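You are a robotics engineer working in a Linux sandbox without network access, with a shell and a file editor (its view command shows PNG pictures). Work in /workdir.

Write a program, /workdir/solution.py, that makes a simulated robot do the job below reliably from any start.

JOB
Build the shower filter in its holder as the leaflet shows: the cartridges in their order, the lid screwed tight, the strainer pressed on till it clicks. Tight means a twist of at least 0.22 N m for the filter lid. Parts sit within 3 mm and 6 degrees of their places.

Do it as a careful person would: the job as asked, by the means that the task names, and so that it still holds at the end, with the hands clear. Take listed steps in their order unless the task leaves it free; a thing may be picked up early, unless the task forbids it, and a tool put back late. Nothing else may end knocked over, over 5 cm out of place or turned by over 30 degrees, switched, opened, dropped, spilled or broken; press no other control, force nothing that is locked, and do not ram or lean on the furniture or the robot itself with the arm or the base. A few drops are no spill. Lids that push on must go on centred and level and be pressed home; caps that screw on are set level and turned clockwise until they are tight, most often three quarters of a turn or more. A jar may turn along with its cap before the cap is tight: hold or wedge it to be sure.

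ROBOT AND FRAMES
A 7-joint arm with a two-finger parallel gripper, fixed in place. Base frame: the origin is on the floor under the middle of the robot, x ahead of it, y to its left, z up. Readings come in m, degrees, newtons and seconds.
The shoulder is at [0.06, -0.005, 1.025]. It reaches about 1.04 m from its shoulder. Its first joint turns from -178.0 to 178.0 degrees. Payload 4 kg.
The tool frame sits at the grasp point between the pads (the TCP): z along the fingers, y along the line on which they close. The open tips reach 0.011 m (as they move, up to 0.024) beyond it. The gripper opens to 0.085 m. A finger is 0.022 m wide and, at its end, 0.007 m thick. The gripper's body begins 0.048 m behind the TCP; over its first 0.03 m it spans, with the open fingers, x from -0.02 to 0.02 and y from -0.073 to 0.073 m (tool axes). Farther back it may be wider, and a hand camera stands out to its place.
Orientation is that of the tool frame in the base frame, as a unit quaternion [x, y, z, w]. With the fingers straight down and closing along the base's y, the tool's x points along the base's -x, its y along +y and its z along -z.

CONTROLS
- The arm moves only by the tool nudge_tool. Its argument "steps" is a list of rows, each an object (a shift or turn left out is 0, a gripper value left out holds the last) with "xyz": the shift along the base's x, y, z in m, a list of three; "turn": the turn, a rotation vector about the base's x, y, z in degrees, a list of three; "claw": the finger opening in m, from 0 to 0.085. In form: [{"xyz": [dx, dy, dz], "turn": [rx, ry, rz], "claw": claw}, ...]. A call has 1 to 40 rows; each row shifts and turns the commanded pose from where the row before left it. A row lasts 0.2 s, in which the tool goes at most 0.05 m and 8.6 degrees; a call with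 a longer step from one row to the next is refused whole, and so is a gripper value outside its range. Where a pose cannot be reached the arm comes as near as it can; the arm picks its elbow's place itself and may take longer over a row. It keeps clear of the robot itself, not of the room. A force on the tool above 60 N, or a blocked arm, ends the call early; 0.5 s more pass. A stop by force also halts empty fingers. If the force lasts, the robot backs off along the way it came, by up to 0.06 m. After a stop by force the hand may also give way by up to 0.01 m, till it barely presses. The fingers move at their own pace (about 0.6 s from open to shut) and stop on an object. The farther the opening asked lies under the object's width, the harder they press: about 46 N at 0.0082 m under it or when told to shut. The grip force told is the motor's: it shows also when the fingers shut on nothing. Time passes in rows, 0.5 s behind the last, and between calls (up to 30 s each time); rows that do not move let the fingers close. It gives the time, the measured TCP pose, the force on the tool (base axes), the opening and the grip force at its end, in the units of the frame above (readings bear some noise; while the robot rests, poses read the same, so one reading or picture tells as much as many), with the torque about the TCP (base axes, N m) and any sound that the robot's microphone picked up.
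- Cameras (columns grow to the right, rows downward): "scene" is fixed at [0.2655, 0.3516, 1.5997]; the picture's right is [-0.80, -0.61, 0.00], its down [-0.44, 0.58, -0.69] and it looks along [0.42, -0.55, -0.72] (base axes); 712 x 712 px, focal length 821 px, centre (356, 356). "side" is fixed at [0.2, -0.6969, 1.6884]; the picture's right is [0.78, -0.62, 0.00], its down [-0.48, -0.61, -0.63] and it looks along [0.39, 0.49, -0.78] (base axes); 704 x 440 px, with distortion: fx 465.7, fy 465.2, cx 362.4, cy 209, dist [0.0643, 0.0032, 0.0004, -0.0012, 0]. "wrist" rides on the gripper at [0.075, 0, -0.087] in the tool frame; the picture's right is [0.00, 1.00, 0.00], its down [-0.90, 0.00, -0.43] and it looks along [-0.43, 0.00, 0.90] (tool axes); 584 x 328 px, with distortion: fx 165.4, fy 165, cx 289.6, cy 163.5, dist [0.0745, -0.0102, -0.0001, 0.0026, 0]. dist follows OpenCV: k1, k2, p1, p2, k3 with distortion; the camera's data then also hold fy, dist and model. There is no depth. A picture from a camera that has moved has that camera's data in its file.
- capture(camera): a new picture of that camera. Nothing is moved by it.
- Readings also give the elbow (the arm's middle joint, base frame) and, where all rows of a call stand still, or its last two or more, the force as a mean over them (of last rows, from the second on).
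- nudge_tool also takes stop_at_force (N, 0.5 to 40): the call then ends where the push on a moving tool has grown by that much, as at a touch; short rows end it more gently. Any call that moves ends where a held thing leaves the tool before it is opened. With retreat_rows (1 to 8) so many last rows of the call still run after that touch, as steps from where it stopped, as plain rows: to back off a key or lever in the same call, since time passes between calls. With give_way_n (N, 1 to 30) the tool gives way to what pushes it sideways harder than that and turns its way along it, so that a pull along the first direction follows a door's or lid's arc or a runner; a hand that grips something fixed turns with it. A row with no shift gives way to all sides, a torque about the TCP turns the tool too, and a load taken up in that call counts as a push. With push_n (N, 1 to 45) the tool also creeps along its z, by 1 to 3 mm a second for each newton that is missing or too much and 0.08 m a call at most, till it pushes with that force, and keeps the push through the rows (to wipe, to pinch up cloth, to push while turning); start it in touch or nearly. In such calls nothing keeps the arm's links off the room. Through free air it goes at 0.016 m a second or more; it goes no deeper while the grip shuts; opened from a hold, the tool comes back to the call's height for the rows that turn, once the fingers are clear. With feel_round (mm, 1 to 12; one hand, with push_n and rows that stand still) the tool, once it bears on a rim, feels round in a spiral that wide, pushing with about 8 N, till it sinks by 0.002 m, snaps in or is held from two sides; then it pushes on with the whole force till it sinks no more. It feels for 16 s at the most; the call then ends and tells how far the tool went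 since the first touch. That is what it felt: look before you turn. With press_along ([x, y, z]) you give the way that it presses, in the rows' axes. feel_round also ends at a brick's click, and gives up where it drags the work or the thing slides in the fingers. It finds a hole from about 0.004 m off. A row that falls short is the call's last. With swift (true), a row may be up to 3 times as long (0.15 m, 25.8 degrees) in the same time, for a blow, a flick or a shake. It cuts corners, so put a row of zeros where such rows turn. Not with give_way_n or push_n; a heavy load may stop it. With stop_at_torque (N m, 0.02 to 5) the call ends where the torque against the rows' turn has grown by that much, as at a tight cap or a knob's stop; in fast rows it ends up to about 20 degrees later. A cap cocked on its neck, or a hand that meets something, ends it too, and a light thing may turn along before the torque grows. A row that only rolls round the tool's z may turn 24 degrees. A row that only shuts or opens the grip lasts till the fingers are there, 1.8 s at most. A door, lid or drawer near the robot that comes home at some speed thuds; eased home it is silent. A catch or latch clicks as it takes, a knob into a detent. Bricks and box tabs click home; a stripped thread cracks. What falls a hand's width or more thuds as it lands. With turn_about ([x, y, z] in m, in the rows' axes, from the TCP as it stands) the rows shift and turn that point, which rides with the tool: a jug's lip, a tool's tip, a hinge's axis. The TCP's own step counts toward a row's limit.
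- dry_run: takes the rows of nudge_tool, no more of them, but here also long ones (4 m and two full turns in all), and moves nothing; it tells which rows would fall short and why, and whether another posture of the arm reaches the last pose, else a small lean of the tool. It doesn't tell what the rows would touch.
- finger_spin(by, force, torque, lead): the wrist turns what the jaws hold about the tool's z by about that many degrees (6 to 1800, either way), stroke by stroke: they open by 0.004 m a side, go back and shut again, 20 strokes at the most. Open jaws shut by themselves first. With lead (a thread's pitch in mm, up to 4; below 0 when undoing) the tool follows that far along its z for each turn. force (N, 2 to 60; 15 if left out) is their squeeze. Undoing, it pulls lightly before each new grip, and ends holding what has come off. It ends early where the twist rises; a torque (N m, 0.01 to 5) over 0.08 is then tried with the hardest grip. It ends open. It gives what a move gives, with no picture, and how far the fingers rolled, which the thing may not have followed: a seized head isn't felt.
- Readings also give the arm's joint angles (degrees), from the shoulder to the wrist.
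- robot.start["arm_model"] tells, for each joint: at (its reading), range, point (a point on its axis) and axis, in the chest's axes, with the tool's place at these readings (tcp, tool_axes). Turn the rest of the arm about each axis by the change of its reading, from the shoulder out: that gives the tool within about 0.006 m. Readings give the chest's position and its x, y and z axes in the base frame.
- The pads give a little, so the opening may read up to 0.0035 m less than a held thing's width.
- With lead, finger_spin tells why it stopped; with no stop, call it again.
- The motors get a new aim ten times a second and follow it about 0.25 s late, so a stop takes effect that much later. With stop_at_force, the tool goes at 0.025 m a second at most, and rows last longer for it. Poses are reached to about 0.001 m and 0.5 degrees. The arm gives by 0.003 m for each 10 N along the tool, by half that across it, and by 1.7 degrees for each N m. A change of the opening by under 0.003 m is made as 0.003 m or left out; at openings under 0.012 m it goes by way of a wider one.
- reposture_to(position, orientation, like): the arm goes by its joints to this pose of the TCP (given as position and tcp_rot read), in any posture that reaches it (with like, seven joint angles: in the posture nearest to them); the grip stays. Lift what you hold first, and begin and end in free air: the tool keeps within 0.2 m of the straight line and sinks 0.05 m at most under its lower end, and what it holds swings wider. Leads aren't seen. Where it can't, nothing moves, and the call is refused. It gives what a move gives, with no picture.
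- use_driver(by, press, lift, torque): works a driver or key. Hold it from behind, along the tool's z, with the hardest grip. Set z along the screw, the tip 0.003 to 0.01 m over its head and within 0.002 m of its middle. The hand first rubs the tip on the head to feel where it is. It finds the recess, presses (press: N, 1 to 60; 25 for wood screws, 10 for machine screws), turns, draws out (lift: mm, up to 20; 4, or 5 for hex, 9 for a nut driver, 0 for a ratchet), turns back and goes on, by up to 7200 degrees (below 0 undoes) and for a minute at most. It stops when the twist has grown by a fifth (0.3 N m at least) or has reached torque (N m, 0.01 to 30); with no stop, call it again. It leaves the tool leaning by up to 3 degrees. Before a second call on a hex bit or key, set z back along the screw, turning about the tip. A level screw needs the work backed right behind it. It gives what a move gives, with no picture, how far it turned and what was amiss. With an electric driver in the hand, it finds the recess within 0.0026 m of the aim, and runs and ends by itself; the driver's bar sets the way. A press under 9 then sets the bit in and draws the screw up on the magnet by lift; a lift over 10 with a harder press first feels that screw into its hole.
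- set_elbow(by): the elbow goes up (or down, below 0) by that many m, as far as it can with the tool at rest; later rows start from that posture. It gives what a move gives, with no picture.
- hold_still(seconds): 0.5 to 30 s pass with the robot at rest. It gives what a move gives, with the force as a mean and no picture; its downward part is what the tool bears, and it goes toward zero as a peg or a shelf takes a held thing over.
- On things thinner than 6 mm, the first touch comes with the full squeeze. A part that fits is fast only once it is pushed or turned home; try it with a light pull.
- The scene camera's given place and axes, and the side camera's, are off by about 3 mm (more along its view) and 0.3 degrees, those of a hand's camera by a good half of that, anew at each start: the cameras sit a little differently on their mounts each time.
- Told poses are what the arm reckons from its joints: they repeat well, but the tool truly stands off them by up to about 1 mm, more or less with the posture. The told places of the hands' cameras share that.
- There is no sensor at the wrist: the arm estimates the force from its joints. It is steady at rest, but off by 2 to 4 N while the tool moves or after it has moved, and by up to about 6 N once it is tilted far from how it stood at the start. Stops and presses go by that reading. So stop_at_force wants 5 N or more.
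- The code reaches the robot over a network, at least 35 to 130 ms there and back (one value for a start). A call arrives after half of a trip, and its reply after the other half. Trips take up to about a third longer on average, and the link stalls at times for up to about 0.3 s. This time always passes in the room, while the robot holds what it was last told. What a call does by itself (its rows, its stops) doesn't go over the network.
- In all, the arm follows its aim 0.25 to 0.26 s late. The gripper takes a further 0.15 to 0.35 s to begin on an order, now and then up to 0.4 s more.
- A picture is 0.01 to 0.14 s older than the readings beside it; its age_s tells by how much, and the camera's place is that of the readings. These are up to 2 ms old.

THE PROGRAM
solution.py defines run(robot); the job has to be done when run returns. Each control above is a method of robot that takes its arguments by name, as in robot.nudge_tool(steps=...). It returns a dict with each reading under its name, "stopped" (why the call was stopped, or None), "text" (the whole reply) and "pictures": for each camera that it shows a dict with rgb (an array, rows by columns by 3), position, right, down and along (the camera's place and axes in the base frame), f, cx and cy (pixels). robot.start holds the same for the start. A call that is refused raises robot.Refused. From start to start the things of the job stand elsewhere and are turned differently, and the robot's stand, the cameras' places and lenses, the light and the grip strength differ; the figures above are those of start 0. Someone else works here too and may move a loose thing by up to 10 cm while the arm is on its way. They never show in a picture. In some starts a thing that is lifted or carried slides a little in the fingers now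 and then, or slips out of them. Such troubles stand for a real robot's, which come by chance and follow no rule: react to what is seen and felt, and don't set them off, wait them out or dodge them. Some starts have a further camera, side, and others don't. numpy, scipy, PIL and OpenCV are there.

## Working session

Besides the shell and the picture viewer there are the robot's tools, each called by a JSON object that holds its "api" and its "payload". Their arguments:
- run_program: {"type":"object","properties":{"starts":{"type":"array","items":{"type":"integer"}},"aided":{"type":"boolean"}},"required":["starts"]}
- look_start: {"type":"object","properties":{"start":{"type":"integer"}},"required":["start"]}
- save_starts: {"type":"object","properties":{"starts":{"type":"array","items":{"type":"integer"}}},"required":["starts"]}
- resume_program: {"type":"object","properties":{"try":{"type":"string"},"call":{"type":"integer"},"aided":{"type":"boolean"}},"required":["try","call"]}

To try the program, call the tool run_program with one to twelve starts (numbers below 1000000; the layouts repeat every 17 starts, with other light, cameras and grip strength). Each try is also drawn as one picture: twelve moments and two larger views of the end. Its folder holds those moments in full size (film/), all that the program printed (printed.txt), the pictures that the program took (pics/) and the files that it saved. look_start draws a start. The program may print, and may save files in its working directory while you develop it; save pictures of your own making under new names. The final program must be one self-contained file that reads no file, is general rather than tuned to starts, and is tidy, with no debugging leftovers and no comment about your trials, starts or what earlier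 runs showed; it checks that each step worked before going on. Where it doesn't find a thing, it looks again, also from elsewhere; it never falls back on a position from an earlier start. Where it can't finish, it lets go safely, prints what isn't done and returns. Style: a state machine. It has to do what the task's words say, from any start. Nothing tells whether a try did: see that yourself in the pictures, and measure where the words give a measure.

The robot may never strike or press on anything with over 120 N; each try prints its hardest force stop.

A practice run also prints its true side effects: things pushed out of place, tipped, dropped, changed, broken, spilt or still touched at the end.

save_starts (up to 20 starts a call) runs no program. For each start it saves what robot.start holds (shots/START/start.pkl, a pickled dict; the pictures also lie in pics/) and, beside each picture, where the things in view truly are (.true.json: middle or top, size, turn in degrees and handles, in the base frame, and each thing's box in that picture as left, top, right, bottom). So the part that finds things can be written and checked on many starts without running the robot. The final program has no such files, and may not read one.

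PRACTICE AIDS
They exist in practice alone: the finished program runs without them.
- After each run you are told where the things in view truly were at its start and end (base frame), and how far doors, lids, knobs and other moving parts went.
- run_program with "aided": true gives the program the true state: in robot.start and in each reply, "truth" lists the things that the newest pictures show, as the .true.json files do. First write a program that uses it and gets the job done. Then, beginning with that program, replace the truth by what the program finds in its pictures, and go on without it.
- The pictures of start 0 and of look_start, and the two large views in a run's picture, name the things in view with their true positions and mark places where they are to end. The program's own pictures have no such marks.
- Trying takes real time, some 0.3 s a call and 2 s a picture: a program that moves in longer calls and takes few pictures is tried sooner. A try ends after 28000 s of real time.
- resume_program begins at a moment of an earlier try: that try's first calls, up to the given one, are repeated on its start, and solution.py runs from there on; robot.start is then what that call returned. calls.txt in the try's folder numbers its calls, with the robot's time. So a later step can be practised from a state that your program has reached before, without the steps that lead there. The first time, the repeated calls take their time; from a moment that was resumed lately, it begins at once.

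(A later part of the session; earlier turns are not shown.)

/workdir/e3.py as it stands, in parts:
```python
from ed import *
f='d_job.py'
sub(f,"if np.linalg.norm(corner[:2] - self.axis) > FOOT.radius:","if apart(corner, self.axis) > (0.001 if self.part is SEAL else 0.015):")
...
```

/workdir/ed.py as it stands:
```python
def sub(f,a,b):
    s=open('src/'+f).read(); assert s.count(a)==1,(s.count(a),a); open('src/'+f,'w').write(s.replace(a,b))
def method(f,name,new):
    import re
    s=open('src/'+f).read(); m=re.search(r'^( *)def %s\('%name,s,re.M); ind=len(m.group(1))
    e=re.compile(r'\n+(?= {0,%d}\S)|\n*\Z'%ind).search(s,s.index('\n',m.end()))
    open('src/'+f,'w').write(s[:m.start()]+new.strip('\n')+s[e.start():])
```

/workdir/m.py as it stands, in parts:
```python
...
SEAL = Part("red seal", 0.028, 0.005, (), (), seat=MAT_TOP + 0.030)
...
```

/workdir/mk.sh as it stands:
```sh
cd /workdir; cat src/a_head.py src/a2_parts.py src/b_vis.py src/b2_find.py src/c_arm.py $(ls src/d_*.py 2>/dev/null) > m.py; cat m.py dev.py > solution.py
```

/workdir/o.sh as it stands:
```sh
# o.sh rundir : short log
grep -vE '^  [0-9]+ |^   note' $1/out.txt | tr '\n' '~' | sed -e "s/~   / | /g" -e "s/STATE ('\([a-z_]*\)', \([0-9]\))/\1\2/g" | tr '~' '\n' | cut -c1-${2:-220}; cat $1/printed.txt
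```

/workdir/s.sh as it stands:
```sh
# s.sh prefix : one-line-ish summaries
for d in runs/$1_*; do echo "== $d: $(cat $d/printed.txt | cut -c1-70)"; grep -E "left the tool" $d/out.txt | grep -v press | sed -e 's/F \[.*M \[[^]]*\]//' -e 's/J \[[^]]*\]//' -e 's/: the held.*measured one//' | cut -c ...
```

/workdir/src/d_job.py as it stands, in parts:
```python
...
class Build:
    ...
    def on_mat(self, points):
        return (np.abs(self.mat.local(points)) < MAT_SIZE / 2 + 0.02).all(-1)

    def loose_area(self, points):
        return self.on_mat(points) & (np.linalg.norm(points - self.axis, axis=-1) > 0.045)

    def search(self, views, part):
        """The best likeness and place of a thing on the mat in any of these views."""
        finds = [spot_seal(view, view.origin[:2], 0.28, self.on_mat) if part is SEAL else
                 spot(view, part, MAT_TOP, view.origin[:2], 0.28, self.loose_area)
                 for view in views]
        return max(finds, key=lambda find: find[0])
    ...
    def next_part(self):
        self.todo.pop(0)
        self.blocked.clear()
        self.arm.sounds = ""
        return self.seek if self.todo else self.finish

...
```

{"api": "run_program", "payload": {"starts": [2,3,4,5,7,8], "aided": true}}

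```text
start 2: the program ran to its end; ended at 233 s after 174 calls; force stops 0; side effects: none; picture: runs/034_start2/film.png
truly, at the start (base frame, m): red seal middle [0.628, 0.018, 0.819], turned -95.0 degrees; white filter cartridge middle [0.448, -0.251, 0.818], turned 9.0 degrees; black filter cartridge middle [0.555, -0.032, 0.818], turned 116.0 degrees; orange filter cartridge middle [0.534, -0.434, 0.818], turned 97.0 degrees; clear sleeve middle [0.672, 0.17, 0.844], turned 146.0 degrees; filter lid middle [0.547, -0.349, 0.825], turned 159.0 degrees; blue strainer middle [0.555, -0.516, 0.816], turned 53.0 degrees; filter foot middle [0.575, -0.127, 0.868], turned -95.0 degrees; filter work board middle [0.56, -0.126, 0.812], turned -95.0 degrees; spare toothbrush head middle [0.749, 0.128, 0.838], turned -95.0 degrees; spare toothbrush head middle [0.752, 0.158, 0.838], turned -95.0 degrees
truly, at the end (base frame, m): red seal middle [0.575, -0.128, 0.841], turned 108.0 degrees; white filter cartridge middle [0.448, -0.251, 0.818], turned 9.0 degrees; black filter cartridge middle [0.555, -0.032, 0.818], turned 117.0 degrees; orange filter cartridge middle [0.534, -0.434, 0.818], turned 97.0 degrees; clear sleeve middle [0.672, 0.17, 0.844], turned 146.0 degrees; filter lid middle [0.547, -0.349, 0.825], turned 159.0 degrees; blue strainer middle [0.555, -0.516, 0.816], turned 53.0 degrees; filter foot middle [0.575, -0.128, 0.868], turned -95.0 degrees; filter work board middle [0.56, -0.126, 0.812], turned -95.0 degrees; filter leaflet middle [0.778, -0.146, 0.933], turned -95.0 degrees; dabber dish middle [0.71, -0.426, 0.89], slid to -0.0 (shut 0.0, open 0.004); spare toothbrush head middle [0.749, 0.128, 0.838], turned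 -95.0 degrees; nail care drawer middle [0.659, -0.235, 0.659], slid to 0.0 (shut 0.0, open 0.425); polish remover dabber middle [0.71, -0.426, 0.841], turned -95.0 degrees; wax warmer dial middle [0.857, -0.298, 0.841], turned to 0.0 degrees (shut 0.0, open 140.0); spare toothbrush head middle [0.752, 0.158, 0.838], turned -95.0 degrees
truly, parts that move: dabber dish slides from 0 (shut) to 4 (open) mm: -0 at the start, -0 to -0 on the way, -0 at the end; nail care drawer slides from 0 (shut) to 425 (open) mm: 0 at the start, 0 to 0 on the way, 0 at the end; wax warmer dial turns from 0 (shut) to 140 (open) degrees: 0 at the start, 0 to 0 on the way, 0 at the end; roller set lid turns from 0 (shut) to 92 (open) degrees: -0 at the start, -0 to -0 on the way, -0 at the end; makeup drawer slides from 0 (shut) to 425 (open) mm: 0 at the start, 0 to 0 on the way, 0 at the end; sanitizer start button slides from 0 (shut) to 2 (open) mm: -0 at the start, -0 to -0 on the way, -0 at the end
SEAL DONE

start 3: the program ran to its end; ended at 276 s after 210 calls; force stops 0; side effects: none; picture: runs/034_start3/film.png
truly, at the start (base frame, m): red seal middle [0.697, -0.069, 0.819], turned -94.0 degrees; white filter cartridge middle [0.587, -0.107, 0.818], turned 43.0 degrees; black filter cartridge middle [0.742, 0.192, 0.818], turned -17.0 degrees; orange filter cartridge middle [0.579, -0.404, 0.818], turned -149.0 degrees; clear sleeve middle [0.552, 0.001, 0.844], turned 56.0 degrees; filter lid middle [0.575, -0.477, 0.825], turned 5.0 degrees; blue strainer middle [0.554, -0.305, 0.816], turned -22.0 degrees
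truly, at the end (base frame, m): red seal middle [0.647, -0.217, 0.841], turned -7.0 degrees; white filter cartridge middle [0.587, -0.107, 0.818], turned 43.0 degrees; black filter cartridge middle [0.742, 0.192, 0.818], turned -17.0 degrees; orange filter cartridge middle [0.579, -0.404, 0.818], turned -149.0 degrees; clear sleeve middle [0.552, 0.001, 0.844], turned 56.0 degrees; filter lid middle [0.575, -0.477, 0.825], turned 5.0 degrees; blue strainer middle [0.554, -0.305, 0.816], turned -22.0 degrees; filter foot middle [0.646, -0.216, 0.868], turned -94.0 degrees; filter work board middle [0.631, -0.215, 0.812], turned -94.0 degrees; filter leaflet middle [0.85, -0.23, 0.933], turned -94.0 degrees; dabber dish middle [0.787, -0.512, 0.89], slid to -0.0 (shut 0.0, open 0.004); spare toothbrush head middle [0.816, 0.043, 0.838], turned -94.0 degrees; nail care drawer middle [0.732, -0.322, 0.659], slid to 0.0 (shut 0.0, open 0.425); polish remover dabber middle [0.787, -0.512, 0.841], turned -94.0 degrees; wax warmer dial middle [0.932, -0.381, 0.841], turned to 0.0 degrees (shut 0.0, open 140.0); spare toothbrush head middle [0.818, 0.073, 0.838], turned -94.0 degrees
truly, parts that move: dabber dish slides from 0 (shut) to 4 (open) mm: -0 at the start, -0 to -0 on the way, -0 at the end; nail care drawer slides from 0 (shut) to 425 (open) mm: 0 at the start, 0 to 0 on the way, 0 at the end; wax warmer dial turns from 0 (shut) to 140 (open) degrees: 0 at the start, 0 to 0 on the way, 0 at the end; roller set lid turns from 0 (shut) to 92 (open) degrees: -0 at the start, -0 to -0 on the way, -0 at the end; makeup drawer slides from 0 (shut) to 425 (open) mm: 0 at the start, 0 to 0 on the way, 0 at the end; sanitizer start button slides from 0 (shut) to 2 (open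) mm: -0 at the start, -0 to -0 on the way, -0 at the end
SEAL DONE

start 4: the program ran to its end; ended at 290 s after 210 calls; force stops 0; side effects: none; picture: runs/034_start4/film.png
truly, at the start (base frame, m): red seal middle [0.574, -0.068, 0.819], turned -94.0 degrees; white filter cartridge middle [0.562, -0.557, 0.818], turned 15.0 degrees; black filter cartridge middle [0.481, 0.14, 0.818], turned 133.0 degrees; orange filter cartridge middle [0.475, -0.416, 0.818], turned -11.0 degrees; clear sleeve middle [0.452, -0.102, 0.844], turned -134.0 degrees; filter lid middle [0.398, -0.518, 0.825], turned 96.0 degrees; blue strainer middle [0.494, -0.541, 0.816], turned -111.0 degrees; filter foot middle [0.525, -0.215, 0.868], turned -94.0 degrees; filter work board middle [0.51, -0.214, 0.812], turned -94.0 degrees
truly, at the end (base frame, m): red seal middle [0.525, -0.216, 0.841], turned -32.0 degrees; white filter cartridge middle [0.562, -0.557, 0.818], turned 15.0 degrees; black filter cartridge middle [0.481, 0.14, 0.818], turned 133.0 degrees; orange filter cartridge middle [0.475, -0.417, 0.818], turned -11.0 degrees; clear sleeve middle [0.452, -0.103, 0.844], turned -135.0 degrees; filter lid middle [0.398, -0.518, 0.825], turned 96.0 degrees; blue strainer middle [0.494, -0.541, 0.816], turned -111.0 degrees; filter foot middle [0.525, -0.215, 0.868], turned -94.0 degrees; filter work board middle [0.51, -0.214, 0.812], turned -94.0 degrees; filter leaflet middle [0.728, -0.228, 0.933], turned -94.0 degrees; dabber dish middle [0.667, -0.51, 0.89], slid to -0.0 (shut 0.0, open 0.004); spare toothbrush head middle [0.693, 0.045, 0.838], turned -94.0 degrees; nail care drawer middle [0.611, -0.321, 0.659], slid to 0.0 (shut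 0.0, open 0.425); polish remover dabber middle [0.667, -0.51, 0.841], turned -94.0 degrees; wax warmer dial middle [0.811, -0.379, 0.841], turned to 0.0 degrees (shut 0.0, open 140.0); spare toothbrush head middle [0.695, 0.074, 0.838], turned -94.0 degrees
truly, parts that move: dabber dish slides from 0 (shut) to 4 (open) mm: -0 at the start, -0 to -0 on the way, -0 at the end; nail care drawer slides from 0 (shut) to 425 (open) mm: 0 at the start, 0 to 0 on the way, 0 at the end; wax warmer dial turns from 0 (shut) to 140 (open) degrees: 0 at the start, 0 to 0 on the way, 0 at the end; roller set lid turns from 0 (shut) to 92 (open) degrees: -0 at the start, -0 to -0 on the way, -0 at the end; makeup drawer slides from 0 (shut) to 425 (open) mm: 0 at the start, 0 to 0 on the way, 0 at the end; sanitizer start button slides from 0 (shut) to 2 (open) mm: -0 at the start, -0 to -0 on the way, -0 at the end; wax warmer lid turns from 0 (shut) to 100 (open) degrees: -0 at the start, -0 to -0 on the way, -0 at the end
SEAL DONE

start 5: the program ran to its end; ended at 268 s after 200 calls; force stops 0; side effects: none; picture: runs/034_start5/film.png
truly, at the start (base frame, m): red seal middle [0.615, 0.044, 0.819], turned -88.0 degrees; white filter cartridge middle [0.504, -0.242, 0.818], turned -59.0 degrees; black filter cartridge middle [0.462, -0.015, 0.818], turned -169.0 degrees; orange filter cartridge middle [0.57, -0.519, 0.818], turned -17.0 degrees; clear sleeve middle [0.495, 0.083, 0.844], turned -25.0 degrees; filter lid middle [0.51, -0.342, 0.825], turned -73.0 degrees; blue strainer middle [0.505, -0.148, 0.816], turned -172.0 degrees; filter foot middle [0.58, -0.107, 0.868], turned -88.0 degrees; filter work board middle [0.565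, -0.108, 0.812], turned -88.0 degrees
truly, at the end (base frame, m): red seal middle [0.581, -0.107, 0.841], turned -179.0 degrees; white filter cartridge middle [0.504, -0.242, 0.818], turned -59.0 degrees; black filter cartridge middle [0.461, -0.015, 0.818], turned -168.0 degrees; orange filter cartridge middle [0.57, -0.519, 0.818], turned -17.0 degrees; clear sleeve middle [0.495, 0.083, 0.844], turned -26.0 degrees; filter lid middle [0.51, -0.342, 0.825], turned -73.0 degrees; blue strainer middle [0.505, -0.148, 0.816], turned -172.0 degrees; filter foot middle [0.58, -0.107, 0.868], turned -89.0 degrees; filter work board middle [0.565, -0.108, 0.812], turned -88.0 degrees; filter leaflet middle [0.783, -0.1, 0.933], turned -88.0 degrees; dabber dish middle [0.75, -0.387, 0.89], slid to -0.0 (shut 0.0, open 0.004); spare toothbrush head middle [0.722, 0.168, 0.838], turned -88.0 degrees; nail care drawer middle [0.676, -0.203, 0.659], slid to 0.0 (shut 0.0, open 0.425); polish remover dabber middle [0.75, -0.387, 0.841], turned -88.0 degrees; spare toothbrush head middle [0.721, 0.198, 0.838], turned -88.0 degrees; roller set lid middle [0.96, 0.041, 0.89], turned to -0.0 degrees (shut 0.0, open 92.0)
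truly, parts that move: dabber dish slides from 0 (shut) to 4 (open) mm: -0 at the start, -0 to -0 on the way, -0 at the end; nail care drawer slides from 0 (shut) to 425 (open) mm: 0 at the start, 0 to 0 on the way, 0 at the end; roller set lid turns from 0 (shut) to 92 (open) degrees: -0 at the start, -0 to -0 on the way, -0 at the end; makeup drawer slides from 0 (shut) to 425 (open) mm: 0 at the start, 0 to 0 on the way, 0 at the end; sanitizer start button slides from 0 (shut) to 2 (open) mm: -0 at the start, -0 to -0 on the way, -0 at the end
SEAL DONE

start 7: the program ran to its end; ended at 252 s after 190 calls; force stops 0; side effects: none; picture: runs/034_start7/film.png
truly, at the start (base frame, m): red seal middle [0.679, 0.096, 0.819], turned -89.0 degrees; white filter cartridge middle [0.579, -0.304, 0.818], turned 47.0 degrees; black filter cartridge middle [0.558, 0.291, 0.818], turned -29.0 degrees; orange filter cartridge middle [0.551, -0.216, 0.818], turned 163.0 degrees; clear sleeve middle [0.557, 0.024, 0.844], turned -164.0 degrees; filter lid middle [0.608, -0.388, 0.825], turned -16.0 degrees; blue strainer middle [0.735, -0.351, 0.816], turned 69.0 degrees; filter foot middle [0.643, -0.055, 0.868], turned -89.0 degrees; filter work board middle [0.628, -0.056, 0.812], turned -89.0 degrees
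truly, at the end (base frame, m): red seal middle [0.644, -0.056, 0.841], turned 29.0 degrees; white filter cartridge middle [0.579, -0.304, 0.818], turned 47.0 degrees; black filter cartridge middle [0.558, 0.291, 0.818], turned -29.0 degrees; orange filter cartridge middle [0.551, -0.216, 0.818], turned 163.0 degrees; clear sleeve middle [0.557, 0.024, 0.844], turned -164.0 degrees; filter lid middle [0.608, -0.388, 0.825], turned -16.0 degrees; blue strainer middle [0.735, -0.351, 0.816], turned 69.0 degrees; filter foot middle [0.643, -0.056, 0.868], turned -88.0 degrees; filter work board middle [0.628, -0.056, 0.812], turned -89.0 degrees; filter leaflet middle [0.846, -0.05, 0.933], turned -89.0 degrees; dabber dish middle [0.811, -0.336, 0.89], slid to -0.0 (shut 0.0, open 0.004); spare toothbrush head middle [0.787, 0.218, 0.838], turned -89.0 degrees; nail care drawer middle [0.738, -0.152, 0.659], slid to 0.0 (shut 0.0, open 0.425); polish remover dabber middle [0.811, -0.336, 0.841], turned -89.0 degrees; wax warmer dial middle [0.943, -0.193, 0.841], turned to 0.0 degrees (shut 0.0, open 140.0); spare toothbrush head middle [0.786, 0.248, 0.838], turned -89.0 degrees
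truly, parts that move: dabber dish slides from 0 (shut) to 4 (open) mm: -0 at the start, -0 to -0 on the way, -0 at the end; nail care drawer slides from 0 (shut) to 425 (open) mm: 0 at the start, 0 to 0 on the way, 0 at the end; wax warmer dial turns from 0 (shut) to 140 (open) degrees: 0 at the start, 0 to 0 on the way, 0 at the end; roller set lid turns from 0 (shut) to 92 (open) degrees: -0 at the start, -0 to -0 on the way, -0 at the end; makeup drawer slides from 0 (shut) to 425 (open) mm: 0 at the start, 0 to 0 on the way, 0 at the end; sanitizer start button slides from 0 (shut) to 2 (open) mm: -0 at the start, -0 to -0 on the way, -0 at the end
SEAL DONE

start 8: the program ran to its end; ended at 270 s after 199 calls; force stops 0; side effects: none; picture: runs/034_start8/film.png
truly, at the start (base frame, m): red seal middle [0.727, -0.073, 0.819], turned -92.0 degrees; white filter cartridge middle [0.638, -0.638, 0.818], turned -137.0 degrees; black filter cartridge middle [0.668, 0.129, 0.818], turned 116.0 degrees; orange filter cartridge middle [0.609, -0.24, 0.818], turned -122.0 degrees; clear sleeve middle [0.641, -0.128, 0.844], turned 6.0 degrees; filter lid middle [0.699, -0.476, 0.825], turned 177.0 degrees; blue strainer middle [0.575, -0.406, 0.816], turned 61.0 degrees; filter foot middle [0.683, -0.222, 0.868], turned -92.0 degrees; filter work board middle [0.668, -0.221, 0.812], turned -92.0 degrees
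truly, at the end (base frame, m): red seal middle [0.683, -0.222, 0.841], turned 143.0 degrees; white filter cartridge middle [0.638, -0.638, 0.818], turned -137.0 degrees; black filter cartridge middle [0.668, 0.129, 0.818], turned 116.0 degrees; orange filter cartridge middle [0.609, -0.24, 0.818], turned -122.0 degrees; clear sleeve middle [0.64, -0.129, 0.844], turned 6.0 degrees; filter lid middle [0.699, -0.476, 0.825], turned 177.0 degrees; blue strainer middle [0.575, -0.406, 0.816], turned 61.0 degrees; filter foot middle [0.683, -0.222, 0.868], turned -91.0 degrees; filter work board middle [0.668, -0.221, 0.812], turned -92.0 degrees; filter leaflet middle [0.887, -0.227, 0.933], turned -92.0 degrees; dabber dish middle [0.836, -0.511, 0.89], slid to -0.0 (shut 0.0, open 0.004); spare toothbrush head middle [0.841, 0.044, 0.838], turned -92.0 degrees; nail care drawer middle [0.773, -0.324, 0.659], slid to 0.0 (shut 0.0, open 0.425); polish remover dabber middle [0.836, -0.511, 0.841], turned -92.0 degrees; wax warmer dial middle [0.976, -0.375, 0.841], turned to 0.0 degrees (shut 0.0, open 140.0); spare toothbrush head middle [0.842, 0.074, 0.838], turned -92.0 degrees
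truly, parts that move: dabber dish slides from 0 (shut) to 4 (open) mm: -0 at the start, -0 to -0 on the way, -0 at the end; nail care drawer slides from 0 (shut) to 425 (open) mm: 0 at the start, 0 to 0 on the way, 0 at the end; wax warmer dial turns from 0 (shut) to 140 (open) degrees: 0 at the start, 0 to 0 on the way, 0 at the end; sanitizer start button slides from 0 (shut) to 2 (open) mm: -0 at the start, -0 to -0 on the way, -0 at the end; roller set lid turns from 0 (shut) to 92 (open) degrees: -0 at the start, -0 to -0 on the way, -0 at the end; makeup drawer slides from 0 (shut) to 425 (open) mm: 0 at the start, 0 to 0 on the way, 0 at the end
SEAL DONE
```

```bash
cd /workdir && for d in runs/034*; do echo == $d; sh o.sh $d 200 | sed -n '/^let_go/,$p' | grep -E '^(fetch|pick_|centre|seat_|loosen)' | sed -e 's/\] \[[^]]*\] TRUE/] T/' | cut -c1-150; done; sh s.sh 034 | grep 'stopped in'; cat > fin.py <<'EOF'
# fin.py : the final file, without the practice lines
lines=[l for l in open('m.py') if not l.rstrip().endswith('#D')]
open('solution.py','w').write(''.join(lines))
EOF
```

```text
== runs/034_start2
fetch_seal7 | plan (1, -90, 45.0) -6.5 | seal [ 0.557  -0.0621] T [0.557, -0.062] z0.804 tilt 26 yaw -17.0 | touch 0.0070776643379978355
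pick_seal7 | plan (1, -49.76920278161299, 0) 15.1 | seal [0.6172 0.0101] T [0.616, 0.01] z0.807 tilt 17 yaw 32.0 | touch 0.00017766433799781822
seat_seal7 | laid [ 0.5743 -0.127 ] T [0.574, -0.127] z0.841 tilt 7 yaw 108.0 | plan 30 16.6 | pressed 22 -0.0011 0.0481 4.8
== runs/034_start3
fetch_seal7 | plan (-1, 20, 45.0) -6.2 | seal [ 0.5912 -0.2387] T [0.59, -0.239] z0.804 tilt 20 yaw -33.0 | touch 0.001277664337997808
pick_seal7 | plan (-1, -67.74273163588973, 0) 14.9 | seal [ 0.7075 -0.0659] T [0.709, -0.064] z0.805 tilt 17 yaw -95.0 | touch 7.766433799782924e-05
pick_seal7 | plan (1, -65.8141631535652, 0) 14.9 | seal [ 0.6803 -0.0776] T [0.68, -0.076] z0.805 tilt 17 yaw -94.0 | touch -0.00012233566200214874
seat_seal7 | laid [ 0.6462 -0.2162] T [0.646, -0.216] z0.839 tilt 8 yaw -6.0 | plan 20 12.5 | pressed 22 -0.0012 0.0468 4.6
== runs/034_start4
fetch_seal7 | plan (-1, 10, 45.0) -6.2 | seal [ 0.5889 -0.2309] T [0.589, -0.231] z0.808 tilt 0 yaw 2.0 | touch 0.06527766433799786
fetch_seal7 | plan (-1, 50, 45.0) -5.8 | seal [ 0.5884 -0.2308] T [0.589, -0.231] z0.808 tilt 0 yaw 2.0 | touch -0.0006223356620022047
pick_seal7 | plan (-1, 40.48106379325972, 15) -2.4 | seal [ 0.5703 -0.0574] T [0.57, -0.057] z0.805 tilt 17 yaw -18.0 | touch -0.00032233566200223773
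seat_seal7 | laid [ 0.5255 -0.2155] T [0.525, -0.216] z0.841 tilt 5 yaw -31.0 | plan 20 16.8 | pressed 22 -0.0008 0.0479 4.0
== runs/034_start5
fetch_seal7 | plan (1, -60, 45.0) -7.3 | seal [ 0.4951 -0.0463] T [0.495, -0.046] z0.804 tilt 160 yaw 77.0 | touch 0.024977664337997862
fetch_seal7 | plan (1, -40, 15) -8.0 | seal [ 0.4955 -0.0462] T [0.495, -0.046] z0.804 tilt 160 yaw 77.0 | touch -0.0010493817447779774
pick_seal7 | plan (1, -50.403599401059495, -45) 1.3 | seal [0.6136 0.0317] T [0.613, 0.031] z0.806 tilt 163 yaw 99.0 | touch -0.0004223356620022267
seat_seal7 | laid [ 0.5821 -0.1063] T [0.581, -0.107] z0.837 tilt 169 yaw -179.0 | plan 30 16.7 | pressed 22 -0.0009 0.0475 5.1
== runs/034_start7
fetch_seal7 | plan (-1, 30, 45.0) -6.2 | seal [ 0.597  -0.0843] T [0.595, -0.084] z0.806 tilt 21 yaw 11.0 | touch 0.008277664337997814
pick_seal7 | plan (-1, -51.995441214920305, 0) 15.0 | seal [0.6902 0.1034] T [0.69, 0.104] z0.807 tilt 17 yaw -55.0 | touch -2.233566200215975e-05
seat_seal7 | laid [ 0.6428 -0.0564] T [0.642, -0.057] z0.841 tilt 6 yaw 29.0 | plan 30 8.6 | pressed 22 -0.0008 0.0479 4.9
== runs/034_start8
fetch_seal7 | plan (-1, 40, 45.0) -6.0 | seal [ 0.7516 -0.1547] T [0.751, -0.155] z0.808 tilt 180 yaw 43.0 | touch 0.0648776643379978
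fetch_seal7 | plan (1, -50, 45.0) -6.1 | seal [ 0.7522 -0.1543] T [0.751, -0.155] z0.808 tilt 180 yaw 43.0 | touch -0.00012233566200214874
pick_seal7 | plan (1, -59.085155778427236, 0) 14.9 | seal [ 0.72   -0.0797] T [0.718, -0.08] z0.806 tilt 163 yaw 50.0 | touch 0.0003776643379977962
seat_seal7 | laid [ 0.6833 -0.2217] T [0.683, -0.222] z0.838 tilt 180 yaw 143.0 | plan 40 16.6 | pressed 22 -0.0005 0.0475 4.7
  129 fit_seal/fit_seal/travel/rise/move t 175.3 [0.6803, -0.0652, 1.006]  w 0.0 34.5  stopped in row 4
```

```bash
cd /workdir && grep -E "note|STATE" runs/034_start8/out.txt | sed -n '/let_go/,/fetch/p' | head -50
```

```text
STATE ('let_go', 7)
STATE ('seek', 7)
   note red seal 0.66 [ 0.752 -0.152]
   note white cartridge 0.17 [ 0.805 -0.222]
   note black cartridge 0.66 [0.669 0.13 ]
   note orange cartridge 0.07 [ 0.611 -0.241]
   note clear sleeve 0.42 [ 0.641 -0.128]
   note lid 0.11 [ 0.735 -0.08 ]
   note blue strainer 0.0 [ 0.666 -0.267]
STATE ('seek', 7)
   note red seal 0.68 [ 0.752 -0.155]
   note white cartridge 0.18 [ 0.806 -0.061]
   note black cartridge 0.3 [0.563 0.031]
   note orange cartridge 0.38 [ 0.61  -0.241]
   note clear sleeve 0.51 [ 0.753 -0.155]
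   note lid 0.08 [ 0.63  -0.228]
   note blue strainer 0.41 [ 0.577 -0.408]
STATE ('fetch_seal', 7)
STATE ('let_go', 7)
STATE ('seek', 7)
   note red seal 0.66 [ 0.752 -0.154]
   note white cartridge 0.2 [ 0.805 -0.061]
   note black cartridge 0.27 [0.569 0.025]
   note orange cartridge 0.5 [ 0.61 -0.24]
   note clear sleeve 0.5 [ 0.753 -0.154]
   note lid 0.07 [ 0.63  -0.231]
   note blue strainer 0.33 [ 0.577 -0.409]
STATE ('fetch_seal', 7)
STATE ('let_go', 7)
STATE ('seek', 7)
   note red seal 0.88 [ 0.719 -0.08 ]
   note white cartridge 0.2 [ 0.805 -0.061]
   note black cartridge 0.29 [0.567 0.025]
   note orange cartridge 0.48 [ 0.611 -0.241]
   note clear sleeve 0.48 [ 0.641 -0.129]
   note lid 0.08 [ 0.631 -0.231]
   note blue strainer 0.35 [ 0.577 -0.408]
STATE ('seek', 7)
   note red seal 0.87 [ 0.72  -0.077]
   note white cartridge 0.16 [0.808 0.017]
   note black cartridge 0.67 [0.668 0.131]
   note orange cartridge 0.12 [ 0.612 -0.24 ]
   note clear sleeve 0.48 [ 0.642 -0.127]
   note lid 0.27 [ 0.716 -0.07 ]
   note blue strainer 0.0 [ 0.703 -0.266]
STATE ('pick_seal', 7)
STATE ('fit_seal', 7)
STATE ('seat_seal', 7)
STATE ('check_seal', 7)
STATE ('next_part', 7)
```

```bash
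cd /workdir && cat > e4.py <<'EOF'
from ed import *
f='d_job.py'
method(f,'loose_area','''
    def loose_area(self, points):
        """Where a rigid part may stand: on the mat, clear of the filter and of the seal."""
        taken = [self.axis] + ([self.places[SEAL]] if SEAL in self.places else [])
        clear = [np.linalg.norm(points - place, axis=-1) > room
                 for place, room in zip(taken, (0.045, 0.025))]
        return self.on_mat(points) & np.all(clear, 0)
''')
sub(f,'''        self.todo.pop(0)
''','''        del self.places[self.todo.pop(0)]
''')
EOF
python3 e4.py && sh mk.sh && python3 -c "import m"
```

```text
(no output)
```

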